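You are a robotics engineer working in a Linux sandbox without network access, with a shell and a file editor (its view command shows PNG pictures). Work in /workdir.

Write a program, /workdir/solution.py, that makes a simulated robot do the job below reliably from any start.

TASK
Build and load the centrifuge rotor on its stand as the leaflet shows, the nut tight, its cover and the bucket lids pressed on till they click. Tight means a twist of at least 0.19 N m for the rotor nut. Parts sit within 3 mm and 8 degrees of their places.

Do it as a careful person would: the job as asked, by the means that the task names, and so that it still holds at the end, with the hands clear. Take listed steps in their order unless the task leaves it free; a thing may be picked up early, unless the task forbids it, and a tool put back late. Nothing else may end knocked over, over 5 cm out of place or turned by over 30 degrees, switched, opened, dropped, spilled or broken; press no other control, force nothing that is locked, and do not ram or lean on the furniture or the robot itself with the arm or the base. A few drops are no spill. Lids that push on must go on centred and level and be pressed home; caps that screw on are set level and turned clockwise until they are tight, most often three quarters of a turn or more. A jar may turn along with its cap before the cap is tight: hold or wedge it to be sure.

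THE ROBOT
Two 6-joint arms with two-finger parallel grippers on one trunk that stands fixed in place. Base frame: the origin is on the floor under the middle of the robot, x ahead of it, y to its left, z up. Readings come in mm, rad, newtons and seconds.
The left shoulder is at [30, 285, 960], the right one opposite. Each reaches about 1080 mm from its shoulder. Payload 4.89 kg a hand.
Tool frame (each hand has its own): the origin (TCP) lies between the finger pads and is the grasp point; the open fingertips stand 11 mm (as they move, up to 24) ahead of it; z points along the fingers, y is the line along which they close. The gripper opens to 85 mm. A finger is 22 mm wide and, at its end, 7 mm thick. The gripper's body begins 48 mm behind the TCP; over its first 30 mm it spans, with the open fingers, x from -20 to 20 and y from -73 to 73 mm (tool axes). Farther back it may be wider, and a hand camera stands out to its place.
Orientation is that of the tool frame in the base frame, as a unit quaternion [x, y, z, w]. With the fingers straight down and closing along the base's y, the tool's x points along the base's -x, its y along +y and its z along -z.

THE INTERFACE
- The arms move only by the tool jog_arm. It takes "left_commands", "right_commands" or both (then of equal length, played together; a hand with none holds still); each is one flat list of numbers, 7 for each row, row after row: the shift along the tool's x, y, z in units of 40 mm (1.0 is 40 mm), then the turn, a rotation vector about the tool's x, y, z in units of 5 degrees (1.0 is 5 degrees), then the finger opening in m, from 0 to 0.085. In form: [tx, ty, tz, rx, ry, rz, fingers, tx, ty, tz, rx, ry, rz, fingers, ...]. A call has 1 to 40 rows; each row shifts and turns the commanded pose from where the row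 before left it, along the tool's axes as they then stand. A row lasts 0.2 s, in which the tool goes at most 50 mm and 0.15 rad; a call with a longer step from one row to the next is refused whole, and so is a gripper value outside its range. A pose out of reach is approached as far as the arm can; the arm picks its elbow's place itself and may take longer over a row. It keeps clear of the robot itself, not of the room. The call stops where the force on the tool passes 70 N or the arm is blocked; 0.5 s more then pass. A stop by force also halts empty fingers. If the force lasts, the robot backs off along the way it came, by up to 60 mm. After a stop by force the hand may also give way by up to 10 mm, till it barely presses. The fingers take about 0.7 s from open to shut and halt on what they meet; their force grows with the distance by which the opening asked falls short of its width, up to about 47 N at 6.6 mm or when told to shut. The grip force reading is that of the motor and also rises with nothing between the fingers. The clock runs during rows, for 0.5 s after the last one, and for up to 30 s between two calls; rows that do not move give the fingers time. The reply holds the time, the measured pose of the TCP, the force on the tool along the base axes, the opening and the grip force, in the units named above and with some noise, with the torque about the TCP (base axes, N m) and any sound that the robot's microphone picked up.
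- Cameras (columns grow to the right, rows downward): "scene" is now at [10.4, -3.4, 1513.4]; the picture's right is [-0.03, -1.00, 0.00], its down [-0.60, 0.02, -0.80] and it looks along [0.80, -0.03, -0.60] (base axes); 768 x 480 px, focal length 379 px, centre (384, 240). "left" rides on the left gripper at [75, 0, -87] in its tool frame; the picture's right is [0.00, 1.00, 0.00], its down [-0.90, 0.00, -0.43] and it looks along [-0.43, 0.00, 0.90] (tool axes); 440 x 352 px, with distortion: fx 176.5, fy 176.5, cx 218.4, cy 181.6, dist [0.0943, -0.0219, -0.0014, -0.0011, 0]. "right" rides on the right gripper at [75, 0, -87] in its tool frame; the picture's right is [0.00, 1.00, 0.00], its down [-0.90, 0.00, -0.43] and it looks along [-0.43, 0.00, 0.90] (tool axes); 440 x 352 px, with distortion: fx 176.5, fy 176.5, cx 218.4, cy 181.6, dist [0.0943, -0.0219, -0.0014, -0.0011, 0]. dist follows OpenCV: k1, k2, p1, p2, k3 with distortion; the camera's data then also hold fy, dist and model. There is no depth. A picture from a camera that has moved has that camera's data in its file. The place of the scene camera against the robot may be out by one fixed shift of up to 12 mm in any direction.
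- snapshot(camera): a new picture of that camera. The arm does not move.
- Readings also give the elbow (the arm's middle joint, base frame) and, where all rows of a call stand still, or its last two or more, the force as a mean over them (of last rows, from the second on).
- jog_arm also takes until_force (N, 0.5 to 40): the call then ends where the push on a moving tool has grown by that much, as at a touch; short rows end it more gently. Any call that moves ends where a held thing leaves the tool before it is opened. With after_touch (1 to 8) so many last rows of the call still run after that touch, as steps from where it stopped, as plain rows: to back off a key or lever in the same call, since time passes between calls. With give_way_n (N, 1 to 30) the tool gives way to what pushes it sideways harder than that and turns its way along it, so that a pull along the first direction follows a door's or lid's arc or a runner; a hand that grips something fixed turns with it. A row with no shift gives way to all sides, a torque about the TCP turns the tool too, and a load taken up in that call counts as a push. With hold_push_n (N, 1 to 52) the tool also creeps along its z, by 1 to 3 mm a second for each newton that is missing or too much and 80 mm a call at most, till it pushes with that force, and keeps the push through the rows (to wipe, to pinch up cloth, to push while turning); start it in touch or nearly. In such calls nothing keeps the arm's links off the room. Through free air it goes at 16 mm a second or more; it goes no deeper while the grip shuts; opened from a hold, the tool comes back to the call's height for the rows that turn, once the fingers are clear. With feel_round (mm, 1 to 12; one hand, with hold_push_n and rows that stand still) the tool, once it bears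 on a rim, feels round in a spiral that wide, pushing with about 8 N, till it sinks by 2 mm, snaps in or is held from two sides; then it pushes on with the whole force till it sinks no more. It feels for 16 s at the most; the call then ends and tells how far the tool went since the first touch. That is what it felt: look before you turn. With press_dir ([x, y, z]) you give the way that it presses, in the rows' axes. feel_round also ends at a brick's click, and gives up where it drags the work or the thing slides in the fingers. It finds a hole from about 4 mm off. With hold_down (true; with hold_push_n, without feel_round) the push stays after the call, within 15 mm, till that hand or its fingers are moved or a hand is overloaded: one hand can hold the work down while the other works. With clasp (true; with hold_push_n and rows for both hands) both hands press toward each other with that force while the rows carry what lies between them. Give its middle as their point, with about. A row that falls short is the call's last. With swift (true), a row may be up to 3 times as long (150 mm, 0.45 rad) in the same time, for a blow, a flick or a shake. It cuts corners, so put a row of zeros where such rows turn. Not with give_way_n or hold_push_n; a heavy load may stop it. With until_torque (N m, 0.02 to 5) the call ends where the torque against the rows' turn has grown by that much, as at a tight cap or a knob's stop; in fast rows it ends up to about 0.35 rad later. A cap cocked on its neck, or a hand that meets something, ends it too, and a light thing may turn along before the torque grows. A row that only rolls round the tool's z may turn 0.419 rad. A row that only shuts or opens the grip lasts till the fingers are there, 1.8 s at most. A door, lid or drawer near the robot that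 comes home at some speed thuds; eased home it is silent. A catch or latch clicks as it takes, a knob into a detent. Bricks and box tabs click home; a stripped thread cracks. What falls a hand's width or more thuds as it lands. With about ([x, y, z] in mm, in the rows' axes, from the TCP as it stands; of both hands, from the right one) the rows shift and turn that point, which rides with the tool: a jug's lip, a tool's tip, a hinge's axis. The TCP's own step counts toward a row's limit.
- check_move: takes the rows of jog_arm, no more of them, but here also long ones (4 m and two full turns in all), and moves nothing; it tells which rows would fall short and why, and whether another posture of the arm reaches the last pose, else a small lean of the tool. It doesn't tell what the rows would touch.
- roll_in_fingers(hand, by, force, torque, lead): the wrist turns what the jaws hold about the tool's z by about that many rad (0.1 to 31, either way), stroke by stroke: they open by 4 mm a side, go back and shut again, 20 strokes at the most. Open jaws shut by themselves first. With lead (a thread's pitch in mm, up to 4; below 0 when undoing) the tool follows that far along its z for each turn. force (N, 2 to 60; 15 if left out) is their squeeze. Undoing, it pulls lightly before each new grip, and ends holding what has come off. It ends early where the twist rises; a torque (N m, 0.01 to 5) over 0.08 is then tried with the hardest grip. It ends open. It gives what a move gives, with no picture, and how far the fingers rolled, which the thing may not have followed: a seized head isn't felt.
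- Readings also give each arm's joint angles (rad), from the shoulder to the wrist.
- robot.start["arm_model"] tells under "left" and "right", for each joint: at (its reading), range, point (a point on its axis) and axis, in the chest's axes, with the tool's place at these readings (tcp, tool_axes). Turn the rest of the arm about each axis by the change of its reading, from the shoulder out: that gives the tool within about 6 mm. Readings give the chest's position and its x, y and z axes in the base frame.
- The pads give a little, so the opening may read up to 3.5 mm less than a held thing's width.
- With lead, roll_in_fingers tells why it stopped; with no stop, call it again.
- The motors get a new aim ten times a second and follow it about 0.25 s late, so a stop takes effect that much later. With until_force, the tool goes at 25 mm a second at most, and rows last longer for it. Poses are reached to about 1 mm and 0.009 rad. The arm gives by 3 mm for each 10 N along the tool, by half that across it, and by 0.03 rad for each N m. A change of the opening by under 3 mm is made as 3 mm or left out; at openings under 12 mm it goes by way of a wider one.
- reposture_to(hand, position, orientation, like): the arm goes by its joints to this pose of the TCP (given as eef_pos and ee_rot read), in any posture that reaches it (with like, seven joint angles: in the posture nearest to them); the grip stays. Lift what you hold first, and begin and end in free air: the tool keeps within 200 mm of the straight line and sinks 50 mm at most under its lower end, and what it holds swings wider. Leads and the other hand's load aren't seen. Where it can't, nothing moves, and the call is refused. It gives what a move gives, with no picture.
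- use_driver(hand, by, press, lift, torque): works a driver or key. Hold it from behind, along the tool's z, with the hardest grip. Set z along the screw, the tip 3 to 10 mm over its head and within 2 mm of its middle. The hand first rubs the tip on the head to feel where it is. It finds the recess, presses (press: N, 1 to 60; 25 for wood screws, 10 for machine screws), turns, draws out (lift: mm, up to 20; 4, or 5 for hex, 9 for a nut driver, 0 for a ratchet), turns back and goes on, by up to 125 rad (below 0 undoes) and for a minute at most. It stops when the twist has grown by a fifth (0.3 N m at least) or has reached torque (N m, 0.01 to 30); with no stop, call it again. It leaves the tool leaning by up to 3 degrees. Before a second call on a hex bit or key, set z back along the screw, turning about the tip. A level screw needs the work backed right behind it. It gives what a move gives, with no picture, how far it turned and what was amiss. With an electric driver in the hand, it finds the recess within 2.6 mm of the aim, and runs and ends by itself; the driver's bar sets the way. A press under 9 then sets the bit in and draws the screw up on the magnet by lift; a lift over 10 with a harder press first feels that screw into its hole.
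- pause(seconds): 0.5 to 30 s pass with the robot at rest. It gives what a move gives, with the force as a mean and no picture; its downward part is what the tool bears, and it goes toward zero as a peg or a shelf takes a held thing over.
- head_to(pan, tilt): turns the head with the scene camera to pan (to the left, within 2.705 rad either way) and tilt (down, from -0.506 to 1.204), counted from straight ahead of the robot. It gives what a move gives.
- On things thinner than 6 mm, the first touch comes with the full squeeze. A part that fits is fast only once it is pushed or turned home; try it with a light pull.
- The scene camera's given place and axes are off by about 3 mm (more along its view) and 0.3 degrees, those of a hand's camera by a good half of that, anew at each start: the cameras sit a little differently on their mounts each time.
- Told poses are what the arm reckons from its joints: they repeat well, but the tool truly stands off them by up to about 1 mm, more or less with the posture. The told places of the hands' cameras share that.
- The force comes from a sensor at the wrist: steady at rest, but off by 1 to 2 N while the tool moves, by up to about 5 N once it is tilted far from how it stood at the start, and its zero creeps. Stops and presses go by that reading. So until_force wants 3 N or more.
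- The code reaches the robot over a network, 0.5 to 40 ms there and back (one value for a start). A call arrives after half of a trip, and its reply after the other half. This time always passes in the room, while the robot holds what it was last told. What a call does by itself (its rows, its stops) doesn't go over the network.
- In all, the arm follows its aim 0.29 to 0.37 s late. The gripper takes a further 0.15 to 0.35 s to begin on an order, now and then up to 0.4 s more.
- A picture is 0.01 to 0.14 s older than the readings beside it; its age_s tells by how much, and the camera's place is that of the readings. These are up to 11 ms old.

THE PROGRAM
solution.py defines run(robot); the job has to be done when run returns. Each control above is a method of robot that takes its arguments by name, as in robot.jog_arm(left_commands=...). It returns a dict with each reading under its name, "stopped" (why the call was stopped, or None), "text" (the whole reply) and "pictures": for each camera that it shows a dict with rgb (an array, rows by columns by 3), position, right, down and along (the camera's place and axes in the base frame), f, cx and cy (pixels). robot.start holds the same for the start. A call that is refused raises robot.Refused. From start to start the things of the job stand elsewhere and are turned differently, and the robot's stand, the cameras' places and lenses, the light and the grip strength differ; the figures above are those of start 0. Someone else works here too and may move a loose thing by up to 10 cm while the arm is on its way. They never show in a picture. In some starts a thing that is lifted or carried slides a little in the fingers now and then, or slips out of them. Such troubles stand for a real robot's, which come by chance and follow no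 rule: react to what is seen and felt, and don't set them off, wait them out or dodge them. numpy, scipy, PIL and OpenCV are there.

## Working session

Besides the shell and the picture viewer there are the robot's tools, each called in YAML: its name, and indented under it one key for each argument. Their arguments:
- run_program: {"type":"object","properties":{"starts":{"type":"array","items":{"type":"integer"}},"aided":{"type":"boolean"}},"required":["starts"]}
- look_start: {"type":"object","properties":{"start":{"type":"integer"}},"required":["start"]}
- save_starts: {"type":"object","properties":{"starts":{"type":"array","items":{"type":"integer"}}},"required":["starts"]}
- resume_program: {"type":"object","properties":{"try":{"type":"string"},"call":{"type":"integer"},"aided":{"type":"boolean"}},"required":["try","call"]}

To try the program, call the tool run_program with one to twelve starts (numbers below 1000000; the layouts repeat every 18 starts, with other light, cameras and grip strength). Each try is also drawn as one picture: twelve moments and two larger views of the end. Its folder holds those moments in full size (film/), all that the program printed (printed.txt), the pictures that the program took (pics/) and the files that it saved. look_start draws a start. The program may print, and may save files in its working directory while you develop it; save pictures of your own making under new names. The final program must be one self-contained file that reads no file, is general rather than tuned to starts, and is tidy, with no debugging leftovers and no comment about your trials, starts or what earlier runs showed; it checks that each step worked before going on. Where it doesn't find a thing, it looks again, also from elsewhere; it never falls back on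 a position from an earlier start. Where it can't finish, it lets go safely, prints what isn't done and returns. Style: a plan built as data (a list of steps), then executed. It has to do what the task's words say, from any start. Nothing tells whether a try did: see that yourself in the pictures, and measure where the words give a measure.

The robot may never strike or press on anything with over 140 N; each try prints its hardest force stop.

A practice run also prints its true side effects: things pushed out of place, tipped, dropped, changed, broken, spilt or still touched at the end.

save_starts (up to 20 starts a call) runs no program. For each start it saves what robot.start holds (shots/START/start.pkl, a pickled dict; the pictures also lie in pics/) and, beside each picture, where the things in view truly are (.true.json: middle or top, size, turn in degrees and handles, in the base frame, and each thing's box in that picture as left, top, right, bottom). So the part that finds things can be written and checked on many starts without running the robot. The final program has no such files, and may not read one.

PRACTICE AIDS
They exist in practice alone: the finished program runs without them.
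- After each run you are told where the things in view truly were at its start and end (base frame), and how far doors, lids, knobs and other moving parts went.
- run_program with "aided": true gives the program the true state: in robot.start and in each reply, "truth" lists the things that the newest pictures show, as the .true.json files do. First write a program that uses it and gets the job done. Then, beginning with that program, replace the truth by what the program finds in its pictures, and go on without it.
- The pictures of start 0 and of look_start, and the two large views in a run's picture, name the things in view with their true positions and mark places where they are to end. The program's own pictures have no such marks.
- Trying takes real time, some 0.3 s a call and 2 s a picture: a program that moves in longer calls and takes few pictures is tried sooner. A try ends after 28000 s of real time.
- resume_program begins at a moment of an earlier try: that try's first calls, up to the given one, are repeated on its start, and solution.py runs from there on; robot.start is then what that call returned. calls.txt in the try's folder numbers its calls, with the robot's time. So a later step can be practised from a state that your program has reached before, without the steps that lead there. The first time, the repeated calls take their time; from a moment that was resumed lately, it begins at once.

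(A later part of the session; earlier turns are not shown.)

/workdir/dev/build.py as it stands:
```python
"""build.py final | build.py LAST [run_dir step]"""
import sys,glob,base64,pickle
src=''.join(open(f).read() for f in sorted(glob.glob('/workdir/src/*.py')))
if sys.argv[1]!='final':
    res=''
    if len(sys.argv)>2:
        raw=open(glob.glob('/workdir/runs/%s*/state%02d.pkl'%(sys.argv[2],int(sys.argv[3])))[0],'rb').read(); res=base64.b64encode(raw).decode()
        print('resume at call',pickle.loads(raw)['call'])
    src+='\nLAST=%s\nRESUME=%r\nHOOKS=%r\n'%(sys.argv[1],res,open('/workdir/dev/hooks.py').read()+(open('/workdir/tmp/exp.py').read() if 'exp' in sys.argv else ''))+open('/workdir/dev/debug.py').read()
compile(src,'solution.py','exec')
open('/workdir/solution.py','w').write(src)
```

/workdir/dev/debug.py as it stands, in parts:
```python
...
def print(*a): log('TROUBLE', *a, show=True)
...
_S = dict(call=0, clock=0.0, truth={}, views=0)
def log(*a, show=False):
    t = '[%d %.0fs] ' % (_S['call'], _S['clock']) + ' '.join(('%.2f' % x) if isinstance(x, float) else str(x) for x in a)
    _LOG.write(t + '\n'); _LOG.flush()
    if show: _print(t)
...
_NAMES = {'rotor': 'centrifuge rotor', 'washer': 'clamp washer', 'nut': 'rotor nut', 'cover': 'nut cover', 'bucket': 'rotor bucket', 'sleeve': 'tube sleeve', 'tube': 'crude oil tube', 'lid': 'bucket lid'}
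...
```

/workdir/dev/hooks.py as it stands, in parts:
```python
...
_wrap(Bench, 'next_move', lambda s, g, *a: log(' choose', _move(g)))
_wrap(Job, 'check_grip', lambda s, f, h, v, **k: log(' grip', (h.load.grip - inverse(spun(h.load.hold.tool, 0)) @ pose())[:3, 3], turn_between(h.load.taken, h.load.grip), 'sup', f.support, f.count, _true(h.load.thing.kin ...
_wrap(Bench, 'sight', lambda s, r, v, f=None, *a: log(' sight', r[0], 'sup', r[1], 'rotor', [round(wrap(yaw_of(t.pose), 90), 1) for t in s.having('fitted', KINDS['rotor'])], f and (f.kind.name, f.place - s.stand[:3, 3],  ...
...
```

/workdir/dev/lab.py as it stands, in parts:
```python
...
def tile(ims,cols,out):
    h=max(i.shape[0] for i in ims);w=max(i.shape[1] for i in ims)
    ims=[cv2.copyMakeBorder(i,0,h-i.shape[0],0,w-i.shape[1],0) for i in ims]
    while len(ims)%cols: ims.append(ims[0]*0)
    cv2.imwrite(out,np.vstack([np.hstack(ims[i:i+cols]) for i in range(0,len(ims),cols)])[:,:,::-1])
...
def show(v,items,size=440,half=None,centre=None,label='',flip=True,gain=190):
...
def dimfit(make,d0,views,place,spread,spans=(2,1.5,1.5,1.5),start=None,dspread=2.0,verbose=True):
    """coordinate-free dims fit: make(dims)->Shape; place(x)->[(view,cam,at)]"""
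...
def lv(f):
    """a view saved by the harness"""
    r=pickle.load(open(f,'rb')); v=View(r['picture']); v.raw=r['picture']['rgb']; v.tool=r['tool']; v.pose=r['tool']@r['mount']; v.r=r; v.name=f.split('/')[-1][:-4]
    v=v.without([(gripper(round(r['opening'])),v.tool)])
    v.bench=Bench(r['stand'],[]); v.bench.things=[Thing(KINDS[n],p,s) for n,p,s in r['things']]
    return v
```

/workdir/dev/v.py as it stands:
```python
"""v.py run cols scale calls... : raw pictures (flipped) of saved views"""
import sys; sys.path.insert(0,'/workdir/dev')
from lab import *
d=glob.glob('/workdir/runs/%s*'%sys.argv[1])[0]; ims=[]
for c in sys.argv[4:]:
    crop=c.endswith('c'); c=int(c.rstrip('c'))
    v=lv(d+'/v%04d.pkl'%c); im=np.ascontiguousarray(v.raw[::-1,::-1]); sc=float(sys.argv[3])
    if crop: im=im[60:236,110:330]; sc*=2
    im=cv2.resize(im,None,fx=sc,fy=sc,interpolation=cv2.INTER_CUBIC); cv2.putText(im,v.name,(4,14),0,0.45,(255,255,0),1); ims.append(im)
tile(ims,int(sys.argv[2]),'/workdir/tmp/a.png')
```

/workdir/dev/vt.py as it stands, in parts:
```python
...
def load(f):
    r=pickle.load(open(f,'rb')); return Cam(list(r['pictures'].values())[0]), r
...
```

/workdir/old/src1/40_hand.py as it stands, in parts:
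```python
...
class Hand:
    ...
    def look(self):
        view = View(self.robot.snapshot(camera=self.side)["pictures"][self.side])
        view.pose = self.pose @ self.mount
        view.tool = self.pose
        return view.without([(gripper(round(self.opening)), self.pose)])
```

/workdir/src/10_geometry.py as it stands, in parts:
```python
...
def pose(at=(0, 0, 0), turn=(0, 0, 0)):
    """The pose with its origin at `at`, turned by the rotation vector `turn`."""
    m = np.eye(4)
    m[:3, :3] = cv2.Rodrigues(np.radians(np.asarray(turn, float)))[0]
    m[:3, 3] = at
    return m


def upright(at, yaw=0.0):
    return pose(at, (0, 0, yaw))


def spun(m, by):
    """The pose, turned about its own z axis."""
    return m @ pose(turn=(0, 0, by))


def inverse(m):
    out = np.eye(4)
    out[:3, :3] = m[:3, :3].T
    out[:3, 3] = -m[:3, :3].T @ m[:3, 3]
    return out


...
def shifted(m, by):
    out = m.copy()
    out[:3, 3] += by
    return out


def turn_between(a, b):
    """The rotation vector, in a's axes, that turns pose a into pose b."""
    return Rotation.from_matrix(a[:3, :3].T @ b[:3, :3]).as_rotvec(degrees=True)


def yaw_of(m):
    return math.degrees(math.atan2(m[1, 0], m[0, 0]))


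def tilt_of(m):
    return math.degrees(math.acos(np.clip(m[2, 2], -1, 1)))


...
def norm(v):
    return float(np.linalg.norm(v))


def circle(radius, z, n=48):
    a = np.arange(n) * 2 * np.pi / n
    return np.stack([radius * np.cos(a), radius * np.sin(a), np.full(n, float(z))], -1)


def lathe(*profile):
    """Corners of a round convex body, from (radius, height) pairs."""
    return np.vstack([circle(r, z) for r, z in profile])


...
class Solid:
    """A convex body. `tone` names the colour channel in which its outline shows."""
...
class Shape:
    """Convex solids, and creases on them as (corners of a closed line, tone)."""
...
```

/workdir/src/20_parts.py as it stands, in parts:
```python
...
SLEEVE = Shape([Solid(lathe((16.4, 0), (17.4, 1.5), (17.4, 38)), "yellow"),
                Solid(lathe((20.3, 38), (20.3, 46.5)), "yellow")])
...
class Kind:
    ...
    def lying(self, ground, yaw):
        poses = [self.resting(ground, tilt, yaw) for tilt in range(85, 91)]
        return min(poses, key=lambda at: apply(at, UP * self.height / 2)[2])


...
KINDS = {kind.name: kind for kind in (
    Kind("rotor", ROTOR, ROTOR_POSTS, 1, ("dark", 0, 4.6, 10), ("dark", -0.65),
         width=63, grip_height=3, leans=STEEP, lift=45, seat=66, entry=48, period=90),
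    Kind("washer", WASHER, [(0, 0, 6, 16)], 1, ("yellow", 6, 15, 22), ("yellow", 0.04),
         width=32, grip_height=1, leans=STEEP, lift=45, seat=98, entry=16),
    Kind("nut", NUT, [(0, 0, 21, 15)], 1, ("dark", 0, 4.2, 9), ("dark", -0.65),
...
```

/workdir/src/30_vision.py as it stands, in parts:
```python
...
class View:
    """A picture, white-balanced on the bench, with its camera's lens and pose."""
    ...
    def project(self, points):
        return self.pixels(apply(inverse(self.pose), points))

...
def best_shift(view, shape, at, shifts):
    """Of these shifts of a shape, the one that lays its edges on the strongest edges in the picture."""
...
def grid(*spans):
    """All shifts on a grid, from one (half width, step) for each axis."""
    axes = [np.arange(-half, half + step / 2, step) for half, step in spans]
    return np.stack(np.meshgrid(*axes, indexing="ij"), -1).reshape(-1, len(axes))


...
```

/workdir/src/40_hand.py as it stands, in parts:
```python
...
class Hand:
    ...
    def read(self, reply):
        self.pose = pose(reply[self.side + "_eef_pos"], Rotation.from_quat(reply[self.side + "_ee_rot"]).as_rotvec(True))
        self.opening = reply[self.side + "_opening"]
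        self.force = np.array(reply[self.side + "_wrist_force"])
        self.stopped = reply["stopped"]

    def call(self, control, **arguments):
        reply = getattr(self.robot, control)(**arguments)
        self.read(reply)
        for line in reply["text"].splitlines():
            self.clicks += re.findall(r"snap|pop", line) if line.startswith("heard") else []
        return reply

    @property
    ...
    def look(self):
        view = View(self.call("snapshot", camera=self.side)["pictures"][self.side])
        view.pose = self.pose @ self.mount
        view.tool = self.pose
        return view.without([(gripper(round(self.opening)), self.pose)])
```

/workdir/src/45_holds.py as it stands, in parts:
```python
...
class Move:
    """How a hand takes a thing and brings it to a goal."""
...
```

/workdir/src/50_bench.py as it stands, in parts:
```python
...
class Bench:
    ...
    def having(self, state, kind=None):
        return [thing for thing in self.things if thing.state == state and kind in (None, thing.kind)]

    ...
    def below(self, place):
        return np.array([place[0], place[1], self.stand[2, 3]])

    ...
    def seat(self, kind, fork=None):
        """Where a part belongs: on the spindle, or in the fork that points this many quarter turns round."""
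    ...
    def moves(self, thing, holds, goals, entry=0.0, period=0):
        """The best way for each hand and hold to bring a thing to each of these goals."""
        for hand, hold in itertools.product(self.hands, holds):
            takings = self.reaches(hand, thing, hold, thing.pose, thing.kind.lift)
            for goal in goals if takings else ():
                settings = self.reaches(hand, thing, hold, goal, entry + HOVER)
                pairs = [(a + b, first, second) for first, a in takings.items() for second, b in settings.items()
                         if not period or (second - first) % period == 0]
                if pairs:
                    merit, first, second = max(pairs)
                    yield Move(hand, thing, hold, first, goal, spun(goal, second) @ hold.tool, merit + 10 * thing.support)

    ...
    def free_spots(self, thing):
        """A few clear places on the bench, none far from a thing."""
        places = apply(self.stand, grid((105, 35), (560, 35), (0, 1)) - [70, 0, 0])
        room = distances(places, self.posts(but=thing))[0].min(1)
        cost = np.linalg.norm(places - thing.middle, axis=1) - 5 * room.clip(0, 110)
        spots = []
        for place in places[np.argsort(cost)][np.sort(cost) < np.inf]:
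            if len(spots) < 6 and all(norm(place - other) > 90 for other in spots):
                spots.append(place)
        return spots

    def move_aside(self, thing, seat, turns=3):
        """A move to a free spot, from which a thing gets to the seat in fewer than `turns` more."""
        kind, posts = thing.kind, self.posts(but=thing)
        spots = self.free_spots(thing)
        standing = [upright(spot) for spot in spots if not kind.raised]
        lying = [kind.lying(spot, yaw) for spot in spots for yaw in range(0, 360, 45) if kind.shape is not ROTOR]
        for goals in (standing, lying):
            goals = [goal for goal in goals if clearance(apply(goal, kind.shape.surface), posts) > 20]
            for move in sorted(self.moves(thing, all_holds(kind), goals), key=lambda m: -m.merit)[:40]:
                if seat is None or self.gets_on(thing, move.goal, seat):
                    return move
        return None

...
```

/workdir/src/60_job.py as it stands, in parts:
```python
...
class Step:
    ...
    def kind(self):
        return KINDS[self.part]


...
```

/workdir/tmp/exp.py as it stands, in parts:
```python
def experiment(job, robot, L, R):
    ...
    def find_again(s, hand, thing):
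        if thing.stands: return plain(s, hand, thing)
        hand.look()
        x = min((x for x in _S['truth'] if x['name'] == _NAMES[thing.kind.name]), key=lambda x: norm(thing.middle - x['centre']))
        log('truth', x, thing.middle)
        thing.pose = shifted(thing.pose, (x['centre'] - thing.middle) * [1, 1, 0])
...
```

resume_program:
  try: "016_start5"
  call: 25
  aided: true

```text
start 5: the program ran to its end; ended at 77 s after 2 calls; force stops 0; side effects: none; picture: runs/020_start5/film.png
truly, at the start (base frame, mm): centrifuge rotor middle [692.0, 346.0, 916.0], turned -95.0 degrees; clamp washer middle [596.0, 53.0, 903.0], turned -58.0 degrees; rotor bucket middle [894.0, -113.0, 939.0], turned -107.0 degrees; tube sleeve middle [761.0, -116.0, 923.0], turned -55.0 degrees; crude oil tube middle [901.0, 451.0, 956.0], turned -112.0 degrees; rotor bucket middle [859.0, -224.0, 939.0], turned -102.0 degrees; tube sleeve middle [749.0, -224.0, 923.0], turned -105.0 degrees; crude oil tube middle [881.0, 399.0, 956.0], turned -112.0 degrees; rotor bucket middle [963.0, -207.0, 939.0], turned -117.0 degrees; tube sleeve middle [760.0, -301.0, 923.0], turned -77.0 degrees; crude oil tube middle [860.0, 347.0, 956.0], turned -112.0 degrees; rotor bucket middle [969.0, -394.0, 939.0], turned -94.0 degrees; tube sleeve middle [766.0, -394.0, 923.0], turned -122.0 degrees; crude oil tube middle [840.0, 295.0, 956.0], turned -112.0 degrees; rotor nut middle [672.0, 179.0, 910.0], turned -62.0 degrees; nut cover middle [627.0, -41.0, 906.0], turned -58.0 degrees
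truly, at the end (base frame, mm): centrifuge rotor middle [692.0, 346.0, 916.0], turned -95.0 degrees; clamp washer middle [596.0, 53.0, 903.0], turned -58.0 degrees; rotor bucket middle [894.0, -113.0, 939.0], turned -107.0 degrees; tube sleeve middle [761.0, -116.0, 923.0], turned -55.0 degrees; rotor bucket middle [859.0, -224.0, 939.0], turned -102.0 degrees; tube sleeve middle [749.0, -224.0, 923.0], turned -105.0 degrees; crude oil tube middle [881.0, 399.0, 956.0], turned -112.0 degrees; rotor bucket middle [963.0, -207.0, 939.0], turned -117.0 degrees; tube sleeve middle [760.0, -301.0, 923.0], turned -77.0 degrees; crude oil tube middle [860.0, 347.0, 956.0], turned -112.0 degrees; rotor bucket middle [969.0, -394.0, 939.0], turned -94.0 degrees; tube sleeve middle [766.0, -394.0, 923.0], turned -122.0 degrees; crude oil tube middle [840.0, 295.0, 956.0], turned -112.0 degrees; rotor nut middle [672.0, 179.0, 910.0], turned -62.0 degrees; nut cover middle [627.0, -41.0, 906.0], turned -58.0 degrees; bucket lid middle [614.0, -131.0, 924.0], turned -73.0 degrees
[27 77s] FAILED  KeyError('left_eef_pos')
```

```bash
cd /workdir && grep 'TIP\|TROUBLE\|FAILED\|truth\|grip\|stopped\|Error\|line ' runs/020_start5/log.txt | cut -c1-220
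```

```text
[25 0s] TIP left nut at [671. 177. 909.] tilt 0: h-20 l46 -> [832. 504. 913.] tilt 90 h-0 l44 merit 28.2
[27 77s] FAILED  KeyError('left_eef_pos')
  File "solution.py", line 1577, in run
  File "<string>", line 63, in experiment
  File "<string>", line 52, in tip
  File "solution.py", line 1269, in take
  File "<string>", line 40, in find_again
  File "solution.py", line 1231, in find_again
  File "solution.py", line 1554, in g
  File "solution.py", line 817, in look
  File "solution.py", line 734, in call
  File "solution.py", line 727, in read
KeyError: 'left_eef_pos'
```

```bash
cd /workdir && cat > dev/sub.py <<'E'
def sub(f,a,b):
    f='/workdir/src/'+f if '/' not in f else f
    s=open(f).read(); assert s.count(a)==1,(f,s.count(a),a); open(f,'w').write(s.replace(a,b,1))
E
python3 - <<'E'
import sys; sys.path.insert(0,'dev')
from sub import sub
sub('40_hand.py','View(self.call("snapshot", camera=self.side)["pictures"][self.side])','View(self.robot.snapshot(camera=self.side)["pictures"][self.side])')
sub('40_hand.py','''if line.startswith("heard") else []
        return reply
''','''if line.startswith("heard") else []
''')
sub('50_bench.py','places[np.argsort(cost)][np.sort(cost) < np.inf]','places[np.argsort(cost)]')
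sub('50_bench.py','''                    yield Move(hand, thing, hold, first, goal, spun(goal, second) @ hold.tool, merit + 10 * thing.support)''',
'''                    merit += 10 * thing.support - norm(goal[:3, 3] - thing.place) / 100
                    yield Move(hand, thing, hold, first, goal, spun(goal, second) @ hold.tool, merit)''')
sub('50_bench.py','''seat, turns=3):
        """A move to a free spot, from which a thing gets to the seat in fewer than `turns` more."""''','''seat):
        """A move to a free spot from which a thing gets on toward the seat."""''')
E
python3 dev/build.py 5 016_start5 0 exp
```

```text
resume at call 25
```

resume_program:
  try: "016_start5"
  call: 25
  aided: true

```text
start 5: the program ran to its end; ended at 299 s after 87 calls; force stops 0; side effects: none; picture: runs/021_start5/film.png
truly, at the start (base frame, mm): centrifuge rotor middle [692.0, 346.0, 916.0], turned -95.0 degrees; clamp washer middle [596.0, 53.0, 903.0], turned -58.0 degrees; rotor bucket middle [894.0, -113.0, 939.0], turned -107.0 degrees; tube sleeve middle [761.0, -116.0, 923.0], turned -55.0 degrees; crude oil tube middle [901.0, 451.0, 956.0], turned -112.0 degrees; rotor bucket middle [859.0, -224.0, 939.0], turned -102.0 degrees; tube sleeve middle [749.0, -224.0, 923.0], turned -105.0 degrees; crude oil tube middle [881.0, 399.0, 956.0], turned -112.0 degrees; rotor bucket middle [963.0, -207.0, 939.0], turned -117.0 degrees; tube sleeve middle [760.0, -301.0, 923.0], turned -77.0 degrees; crude oil tube middle [860.0, 347.0, 956.0], turned -112.0 degrees; rotor bucket middle [969.0, -394.0, 939.0], turned -94.0 degrees; tube sleeve middle [766.0, -394.0, 923.0], turned -122.0 degrees; crude oil tube middle [840.0, 295.0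, 956.0], turned -112.0 degrees; rotor nut middle [672.0, 179.0, 910.0], turned -62.0 degrees; nut cover middle [627.0, -41.0, 906.0], turned -58.0 degrees
truly, at the end (base frame, mm): centrifuge rotor middle [692.0, 346.0, 916.0], turned -95.0 degrees; clamp washer middle [596.0, 53.0, 903.0], turned -58.0 degrees; rotor bucket middle [894.0, -113.0, 939.0], turned -107.0 degrees; tube sleeve middle [761.0, -116.0, 923.0], turned -55.0 degrees; crude oil tube middle [901.0, 451.0, 956.0], turned -112.0 degrees; rotor bucket middle [859.0, -224.0, 939.0], turned -102.0 degrees; tube sleeve middle [749.0, -224.0, 923.0], turned -105.0 degrees; crude oil tube middle [881.0, 399.0, 956.0], turned -112.0 degrees; rotor bucket middle [963.0, -207.0, 939.0], turned -117.0 degrees; tube sleeve middle [760.0, -301.0, 923.0], turned -77.0 degrees; crude oil tube middle [860.0, 347.0, 956.0], turned -112.0 degrees; rotor bucket middle [969.0, -394.0, 939.0], turned -94.0 degrees; tube sleeve middle [766.0, -394.0, 923.0], turned -122.0 degrees; crude oil tube middle [840.0, 295.0, 956.0], turned -112.0 degrees; rotor nut middle [644.0, 156.0, 910.0], turned -178.0 degrees; nut cover middle [646.0, -20.0, 907.0], turned -82.0 degrees
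[112 299s] FAILED  ValueError('min() iterable argument is empty')
```

```bash
cd /workdir && grep 'TIP\|TROUBLE\|FAILED\|truth\|grip\|Error\|line ' runs/021_start5/log.txt | cut -c1-220
```

```text
[25 0s] TIP left nut at [671. 177. 909.] tilt 0: h-20 l46 -> [653. 147. 913.] tilt 90 h-45 l44 merit 26.9
[33 89s]  grip [-0.97  0.02  2.19] [-0.04 -0.14  0.  ] sup 0.68 111 true-est [1.03 0.27 4.49] dyaw 0.0 tilt 0
[43 119s] TIP left nut at [646. 155. 913.] tilt 90: h-45 l48 -> [646. 155. 919.] tilt 180 h-20 l42 merit 20.3
[46 137s] truth {'name': 'rotor nut', 'centre': [648.0, 160.0, 914.0], 'size': [30.0, 30.0, 21.0], 'yaw': -135.0, 'tilt': 90, 'foot_top_z': [894.0, 933.0]} [645.79 154.67 913.25]
[52 146s]  grip [-1.78 -0.26  2.81] [0. 0. 0.] sup 0.79 48 true-est [ 1.09 -0.4   4.68] dyaw 0.0 tilt 90
[59 163s] TIP left cover at [627. -42. 905.] tilt 0: h20 l46 -> [650. -25. 913.] tilt 90 h-45 l44 merit 22.3
[68 183s]  grip [ 0.3  -0.09  0.21] [-0.02  0.06 -0.  ] sup 1.00 36 true-est [0.8  0.69 2.06] dyaw 0.0 tilt 0
[78 214s] TIP right cover at [645. -20. 913.] tilt 90: h-45 l48 -> [645. -20. 911.] tilt 180 h20 l42 merit 24.5
[80 222s] truth {'name': 'nut cover', 'centre': [645.0, -20.0, 915.0], 'size': [29.0, 29.0, 13.0], 'yaw': -135.0, 'tilt': 90, 'foot_top_z': [898.0, 932.0]} [645.26 -20.33 912.75]
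[86 232s]  grip [ 1.65 -0.09  0.48] [ 0.01  0.37 -0.  ] sup 1.00 34 true-est [ 0.65 -0.3   0.08] dyaw 0.0 tilt 90
[93 249s] TIP right lid at [ 633. -203.  924.] tilt 0: h60 l30 -> [ 620. -510.  922.] tilt 90 h-0 l60 merit 22.8
[101 268s]  grip [-1.32 -0.13  0.25] [ 1.03 -0.58  0.  ] sup 0.83 157 
[110 294s] TIP right lid at [ 644. -510.  922.] tilt 90: h-0 l32 -> [ 644. -510.  946.] tilt 180 h-10 l58 merit 28.1
[112 299s] FAILED  ValueError('min() iterable argument is empty')
  File "solution.py", line 1577, in run
  File "<string>", line 64, in experiment
  File "<string>", line 52, in tip
  File "solution.py", line 1269, in take
  File "<string>", line 42, in find_again
ValueError: min() iterable argument is empty
```

```bash
cd /workdir && python3 - <<'E'
import sys; sys.path.insert(0,'dev')
from sub import sub
sub('/workdir/tmp/exp.py',"""        x = min((x for x in _S['truth'] if x['name'] == _NAMES[thing.kind.name]), key=lambda x: norm(thing.middle - x['centre']))
""","""        x = min((x for x in _S['truth'] if x['name'] == _NAMES[thing.kind.name]), key=lambda x: norm(thing.middle - x['centre']), default=None)
        if x is None or norm(thing.middle - x['centre']) > 40: return log('no truth')
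""")
sub('/workdir/dev/hooks.py',"(h.load.grip - inverse(spun(h.load.hold.tool, 0)) @ pose())[:3, 3], turn_between(h.load.taken, h.load.grip)","(h.load.grip - inverse(h.load.hold.tool))[:3, 3], 'tilt %.1f' % (tilt_of(h.load.hold.tool @ h.load.grip))")
E
python3 dev/build.py 5 016_start5 0 exp
```

```text
resume at call 25
```

resume_program:
  try: "016_start5"
  call: 25
  aided: true

```text
start 5: the program ran to its end; ended at 714 s after 243 calls; force stops 0; side effects: none; picture: runs/022_start5/film.png
truly, at the start (base frame, mm): centrifuge rotor middle [692.0, 346.0, 916.0], turned -95.0 degrees; clamp washer middle [596.0, 53.0, 903.0], turned -58.0 degrees; rotor bucket middle [894.0, -113.0, 939.0], turned -107.0 degrees; tube sleeve middle [761.0, -116.0, 923.0], turned -55.0 degrees; crude oil tube middle [901.0, 451.0, 956.0], turned -112.0 degrees; rotor bucket middle [859.0, -224.0, 939.0], turned -102.0 degrees; tube sleeve middle [749.0, -224.0, 923.0], turned -105.0 degrees; crude oil tube middle [881.0, 399.0, 956.0], turned -112.0 degrees; rotor bucket middle [963.0, -207.0, 939.0], turned -117.0 degrees; tube sleeve middle [760.0, -301.0, 923.0], turned -77.0 degrees; crude oil tube middle [860.0, 347.0, 956.0], turned -112.0 degrees; rotor bucket middle [969.0, -394.0, 939.0], turned -94.0 degrees; tube sleeve middle [766.0, -394.0, 923.0], turned -122.0 degrees; crude oil tube middle [840.0, 295.0, 956.0], turned -112.0 degrees; rotor nut middle [672.0, 179.0, 910.0], turned -62.0 degrees; nut cover middle [627.0, -41.0, 906.0], turned -58.0 degrees
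truly, at the end (base frame, mm):
```

```bash
cd /workdir && grep 'TIP\|TROUBLE\|FAILED\|truth\|grip\|Error\|line ' runs/022_start5/log.txt | cut -c1-200
```

```text
[25 0s] TIP left nut at [671. 177. 909.] tilt 0: h-20 l46 -> [653. 147. 913.] tilt 90 h-45 l44 merit 26.9
[33 89s]  grip [ 0.49  0.03 -0.21] tilt 0.4 sup 0.68 111 true-est [1.23 0.37 1.71] dyaw 0.0 tilt 0
[43 120s] TIP left nut at [646. 155. 913.] tilt 90: h-45 l48 -> [646. 155. 919.] tilt 180 h-20 l42 merit 20.8
[46 137s] truth {'name': 'rotor nut', 'centre': [650.0, 159.0, 914.0], 'size': [30.0, 30.0, 21.0], 'yaw': -135.0, 'tilt': 90, 'foot_top_z': [894.0, 933.0]} [645.79 154.67 913.25]
[54 149s]  grip [-0.67 -0.18  2.99] tilt 2.9 sup 0.78 49 true-est [ 1.63 -0.64  3.69] dyaw 0.0 tilt 90
[61 165s] TIP left cover at [627. -42. 905.] tilt 0: h20 l46 -> [650. -25. 913.] tilt 90 h-45 l44 merit 22.3
[69 185s]  grip [-0.56 -0.01  0.25] tilt 0.3 sup 0.97 36 true-est [ -0.18   0.79 -43.36] dyaw 0.0 tilt 0
[79 216s] TIP right cover at [645. -20. 913.] tilt 90: h-45 l48 -> [645. -20. 911.] tilt 180 h20 l42 merit 24.5
[81 224s] truth {'name': 'nut cover', 'centre': [627.0, -41.0, 906.0], 'size': [29.0, 29.0, 13.0], 'yaw': -58.0, 'tilt': 0, 'foot_top_z': [900.0, 913.0]} [645.26 -20.33 912.75]
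[81 224s] TROUBLE there is no room for the fingers beside the cover
[81 224s] TIP right lid at [ 633. -203.  924.] tilt 0: h60 l30 -> [ 620. -510.  922.] tilt 90 h-0 l60 merit 22.8
[89 247s]  grip [-0.84  0.1  -0.  ] tilt 1.4 sup 0.85 156 
[98 272s] TIP right lid at [ 644. -510.  922.] tilt 90: h-0 l32 -> [ 644. -510.  946.] tilt 180 h-10 l58 merit 28.3
[100 278s] no truth
[106 288s]  grip [-7.36 -0.64  4.68] tilt 4.2 sup 0.59 111 
[113 304s] TIP right lid at [ 614. -132.  922.] tilt 0: h30 l42 -> [ 628. -177.  922.] tilt 90 h45 l48 merit 27.7
[121 324s]  grip [-0.2   0.   -0.74] tilt 0.1 sup 0.69 154 
[132 366s] TIP right sleeve at [ 766. -394.  923.] tilt 0: h-0 l30 -> [ 698. -424.  916.] tilt 86 h-45 l56 merit 27.6
[140 385s]  grip [ 0.86 -0.15 -0.09] tilt 0.1 sup 0.72 82 true-est [ -0.94  -0.42 -59.07] dyaw 0.0 tilt 0
[149 408s] TIP None
[151 412s] TIP right sleeve at [ 762. -299.  922.] tilt 0: h-60 l58 -> [ 878. -336.  916.] tilt 86 h-0 l28 merit 22.4
[159 433s]  grip [ 0.07 -0.13 -0.92] tilt 0.7 sup 0.92 60 true-est [  0.28  -1.1  -57.96] dyaw 0.0 tilt 0
[168 458s] TIP right bucket at [ 859. -222.  938.] tilt 0: h10 l30 -> [ 854. -437.  921.] tilt 90 h-90 l60 merit 20.0
[177 477s]  grip [ 1.2  -0.23 -1.68] tilt 0.8 sup 1.00 168 true-est [ -0.13  -0.95 -84.54] dyaw 0.4 tilt 0
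[186 505s] TIP right bucket at [ 854. -476.  921.] tilt 90: h90 l48 -> [ 854. -406.  976.] tilt 180 h-0 l42 merit 19.7
[188 514s] no truth
[194 524s]  grip [6.11 0.3  2.46] tilt 2.7 sup 0.94 124 true-est [113.35  88.36 -68.87] dyaw -3.5 tilt 0
[201 544s] TIP right bucket at [ 895. -110.  938.] tilt 0: h22 l42 -> [ 855. -122.  921.] tilt 90 h-90 l48 merit 22.5
[209 562s]  grip [ 0.14 -0.26 -0.37] tilt 0.9 sup 0.98 173 true-est [ -0.93  -1.44 -85.48] dyaw 0.3 tilt 0
[219 591s] TIP left tube at [840. 294. 955.] tilt 0: h20 l36 -> [594. 540. 910.] tilt 88 h-0 l52 merit 21.3
[228 619s]  grip [-1.9   0.19  0.51] tilt 1.5 sup 1.00 36 true-est [  -0.27    0.4  -111.29] dyaw 0.0 tilt 0
```

```bash
cd /workdir && grep -n 'look\|POSE' runs/022_start5/log.txt | awk '{printf "%s %s %s; ", $1,$3,$4}' | sed 's/[0-9]*:\[//g' | cut -c1-1500; echo; ls runs/022_start5/*.pkl | tail -15 | xargs -n1 basename | tr '\n' ' '; python3 dev/v.py 022 4 0.9 $(ls runs/022_start5/v*.pkl | tail -15 | head -12| sed 's/.*v0*//; s/.pkl//')
```

```text
27 look left; 33 look left; 38 look left; 40 look left; 43 look right; 43 POSE nut; 46 look left; 54 look left; 59 look left; 61 look left; 61 POSE nut; 63 look left; 69 look left; 74 look left; 76 look left; 79 look right; 79 POSE cover; 81 look right; 83 look right; 89 look right; 94 look right; 96 look right; 98 look right; 98 POSE lid; 100 look right; 106 look right; 111 look right; 113 look right; 113 POSE lid; 115 look right; 121 look right; 126 look right; 129 look left; 132 look right; 132 POSE lid; 134 look right; 140 look right; 145 look right; 147 look right; 149 look right; 149 POSE sleeve; 151 look right; 151 POSE sleeve; 153 look right; 159 look right; 164 look right; 166 look right; 168 look right; 168 POSE sleeve; 170 look right; 177 look right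; 182 look right; 184 look right; 186 look right; 186 POSE bucket; 188 look right; 194 look right; 199 look right; 201 look right; 201 POSE bucket; 203 look right; 209 look right; 215 look right; 217 look right; 219 look right; 219 POSE bucket; 222 look left; 228 look left; 233 look left; 235 look left; 237 look left; 237 POSE tube; 239 look left; 241 look left; 243 look left; 245 look left; 247 look left; 249 look left; 251 look left; 254 look right; 256 look right; 258 look right; 260 look right; 262 look right; 264 look right; 266 look right; 268 look right; 

v0239.pkl v0241.pkl v0243.pkl v0245.pkl v0247.pkl v0249.pkl v0251.pkl v0254.pkl v0256.pkl v0258.pkl v0260.pkl v0262.pkl v0264.pkl v0266.pkl v0268.pkl 
```

View /workdir/tmp/a.png

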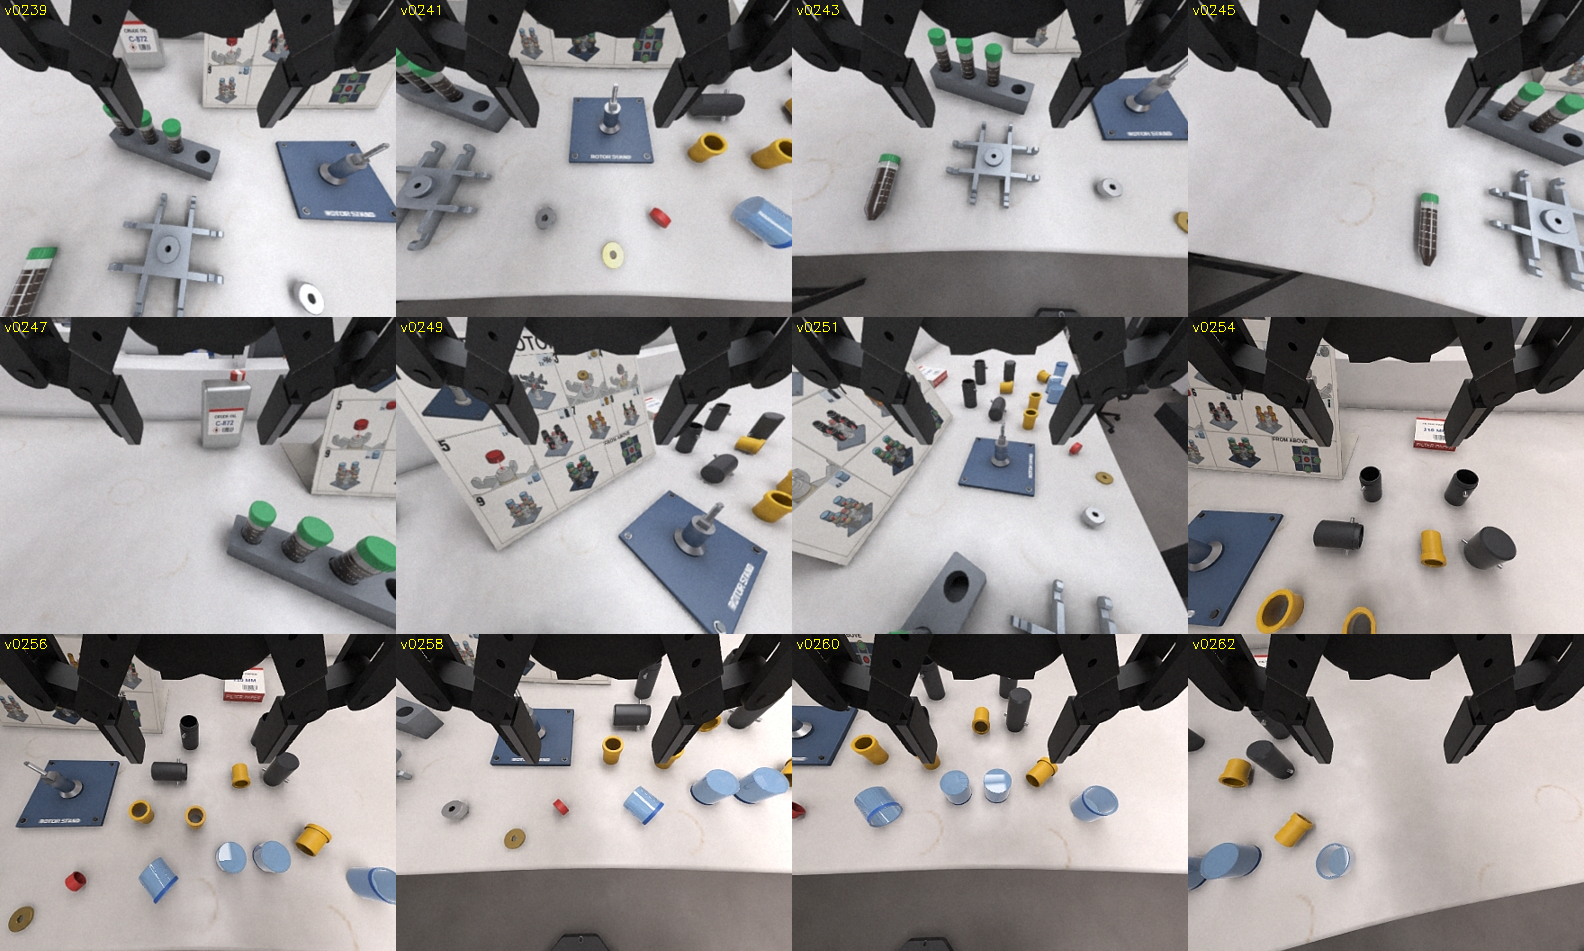

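```bash
cd /workdir && cat > tmp/t.py <<'E'
import sys; sys.path.insert(0,'dev')
from lab import *
ims=[]
L=[('022',27,'nut'),('022',40,'nut'),('022',43,'nut'),('022',46,'nut'),('022',61,'nut'),('022',63,'cover'),('022',76,'cover'),('022',79,'cover'),('021',80,'cover'),('021',93,'cover'),('022',83,'lid'),('022',96,'lid'),('022',98,'lid'),('022',113,'lid'),('022',129,'lid'),('022',132,'lid'),('022',147,'sleeve'),('022',149,'sleeve'),('022',166,'sleeve'),('022',184,'bucket'),('022',186,'bucket'),('022',201,'bucket'),('022',235,'tube'),('022',237,'tube')]
for r,c,n in L:
    f=glob.glob('runs/%s*/v%04d.pkl'%(r,c))
    if not f: print('no',r,c); continue
    v=lv(f[0]); ts=v.bench.having('loose',KINDS[n]); t=min(ts,key=lambda t:norm(v.project(t.middle)-[220,170]))
    d=norm(t.middle-v.eye)
    ims.append(show(v,[],size=240,half=176*(KINDS[n].height*.5+22)/d,centre=v.project(t.middle),label='%s %d d%.0f'%(n,c,d)))
tile(ims,6,'tmp/a.png')
E
python3 tmp/t.py
```

```text
(no output)
```

View /workdir/tmp/a.png

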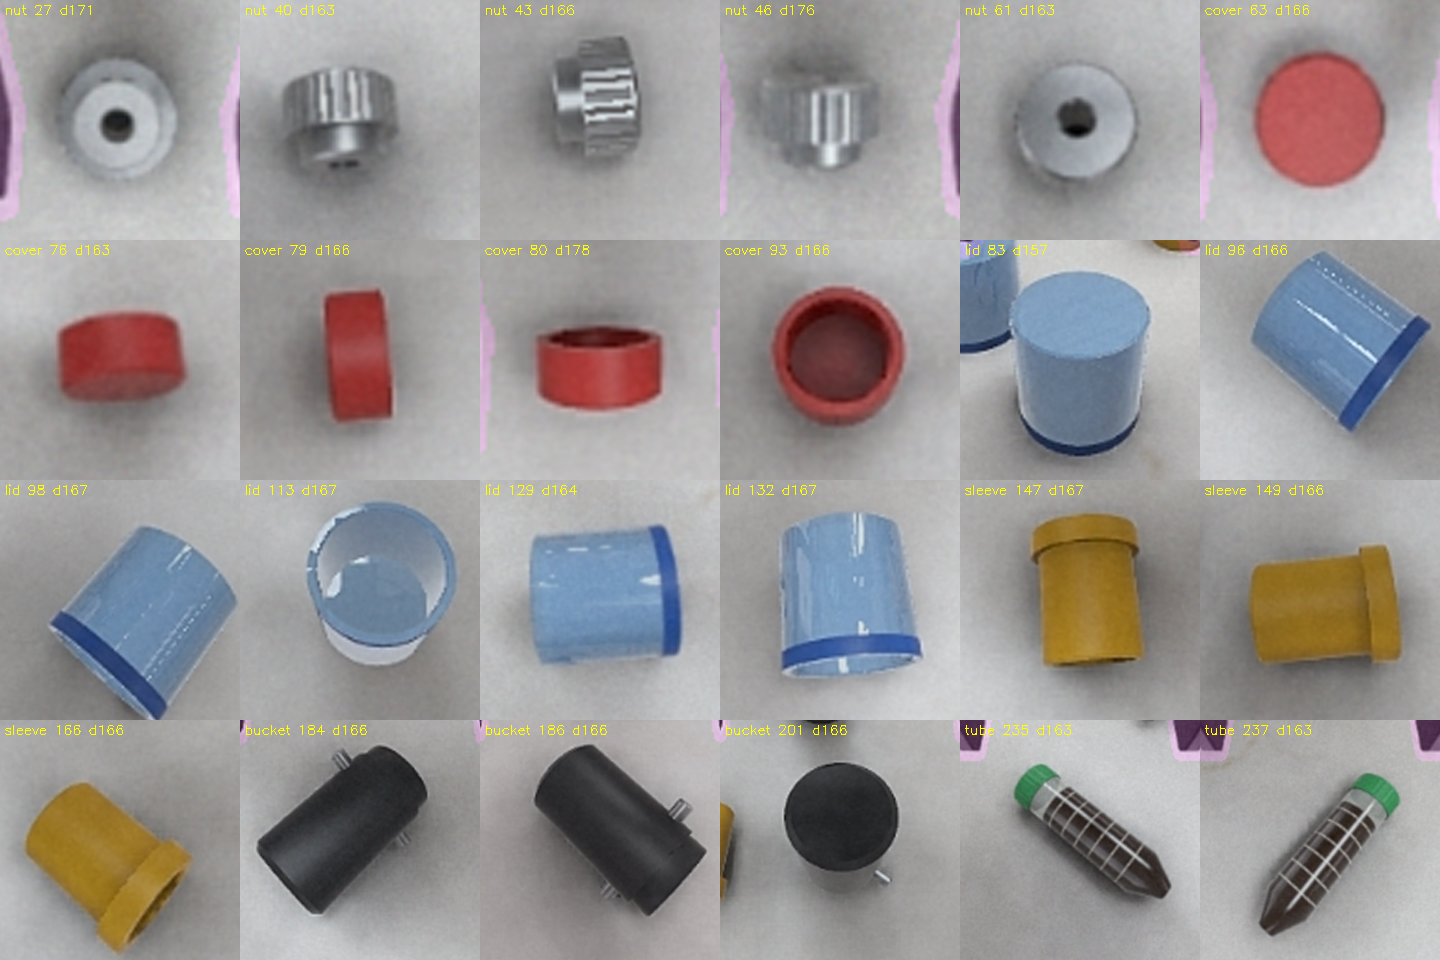

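```bash
cd /workdir && cat > tmp/t.py <<'E'
import sys; sys.path.insert(0,'dev')
from lab import *
def thing(v,n): return min(v.bench.having('loose',KINDS[n]),key=lambda t:norm(v.project(t.middle)-[220,170]))
def run(n,cs,make,d0,r='022'):
    vs=[lv(glob.glob('runs/%s*/v%04d.pkl'%(r,c))[0]) for c in cs]; t=thing(vs[0],n); S=make(d0)
    cands=[(spun(t.pose,0) if tilt_of(t.pose)>150 or t.stands else KINDS[n].lying(vs[0].bench.below(t.middle),yaw_of(upright((0,0,0),math.degrees(math.atan2(t.pose[1,2],t.pose[0,2]))+a)))) for a in range(-20,21,4)]
    res=[(p,*best_shift(vs[0],S,p,grid((20,1),(20,1),(0,1)))) for p in cands]; p,sh,_=max(res,key=lambda r:r[2]); p=shifted(p,sh)
    def place(x): return [(v,v.pose,shifted(p,x[:3]+x[5+3*i:8+3*i])@pose(turn=(x[3],x[4],0))) for i,v in enumerate(vs)]
    d,x=dimfit(make,d0,vs,place,[5,5,2,4,1]+[.7]*3*len(vs),(4,3,2,1.5,1.5))
    return [show(v,[(make(d),a)],size=300) for v,_,a in place(x)]
ims=run('tube',(235,237),lambda d:Shape([Solid(lathe((d[0],0),(d[1],d[2]),(d[1],d[3])),"dark"),Solid(lathe((12.5,d[3]),(12.5,d[4]))),Solid(lathe((d[5],d[4]),(d[5],104),(13.8,105)),"green")]),[4.5,12.3,19,80,92,14.7])
mk=lambda d:Shape([Solid(lathe((d[0],0),(d[0],47),(23.5,47.7)),"any")],[(circle(23.8,47.5),"blue"),(circle(d[0],d[1]),"any"),(circle(d[2],0),"any")])
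ims+=run('lid',(96,98),mk,[24,5,21.5]); ims+=run('lid',(113,),mk,[24,5,21.5]);ims+=run('lid',(83,),mk,[24,5,21.5])
ims+=run('cover',(93,),lambda d:Shape([Solid(lathe((14.5,0),(14.5,11.5),(13,13)),"red")],[(circle(d[0],0),"dark")]),[11.5],'021')
ims+=run('sleeve',(147,149),lambda d:Shape(SLEEVE.solids,[(circle(d[0],46.5),"dark"),(circle(d[1],0),"dark")]),[15,15])
ims+=run('sleeve',(134,),lambda d:Shape(SLEEVE.solids,[(circle(d[0],46.5),"dark"),(circle(d[1],0),"dark")]),[15,15])
tile(ims,5,'tmp/a.png')
E
python3 tmp/t.py
```

```text
dims [ 4.61 12.82 16.04 80.38 94.84 14.85] x [ 0.5   0.47  1.54  0.14  1.1  -0.01 -0.51 -0.21  0.02  0.52  0.4 ] sup 0.97 rms 0.22
dims [22.28  5.74 22.79] x [-0.28  0.91  1.33  0.06  1.27 -0.15 -0.29 -0.02  0.15  0.31  0.19] sup 0.88 rms 0.26
dims [23.81  5.23 20.46] x [-1.1  -0.4   3.69  0.13 -0.67 -0.02 -0.01  0.45] sup 0.84 rms 0.28
dims [24.11  5.83 21.33] x [ 0.23  0.19 -0.08  0.43 -0.25  0.    0.   -0.01] sup 0.87 rms 0.25
dims [11.94] x [-0.26 -0.44  0.43  0.64 -2.49 -0.01 -0.01  0.05] sup 0.97 rms 0.25
dims [15.35 15.41] x [-0.04  0.23  2.05  0.51  0.82 -0.07 -0.13  0.16  0.07  0.13  0.09] sup 0.83 rms 0.32
dims [14.48 14.62] x [ 0.53 -0.07  0.12 -0.07 -0.61  0.01 -0.    0.02] sup 1.00 rms 0.28
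```

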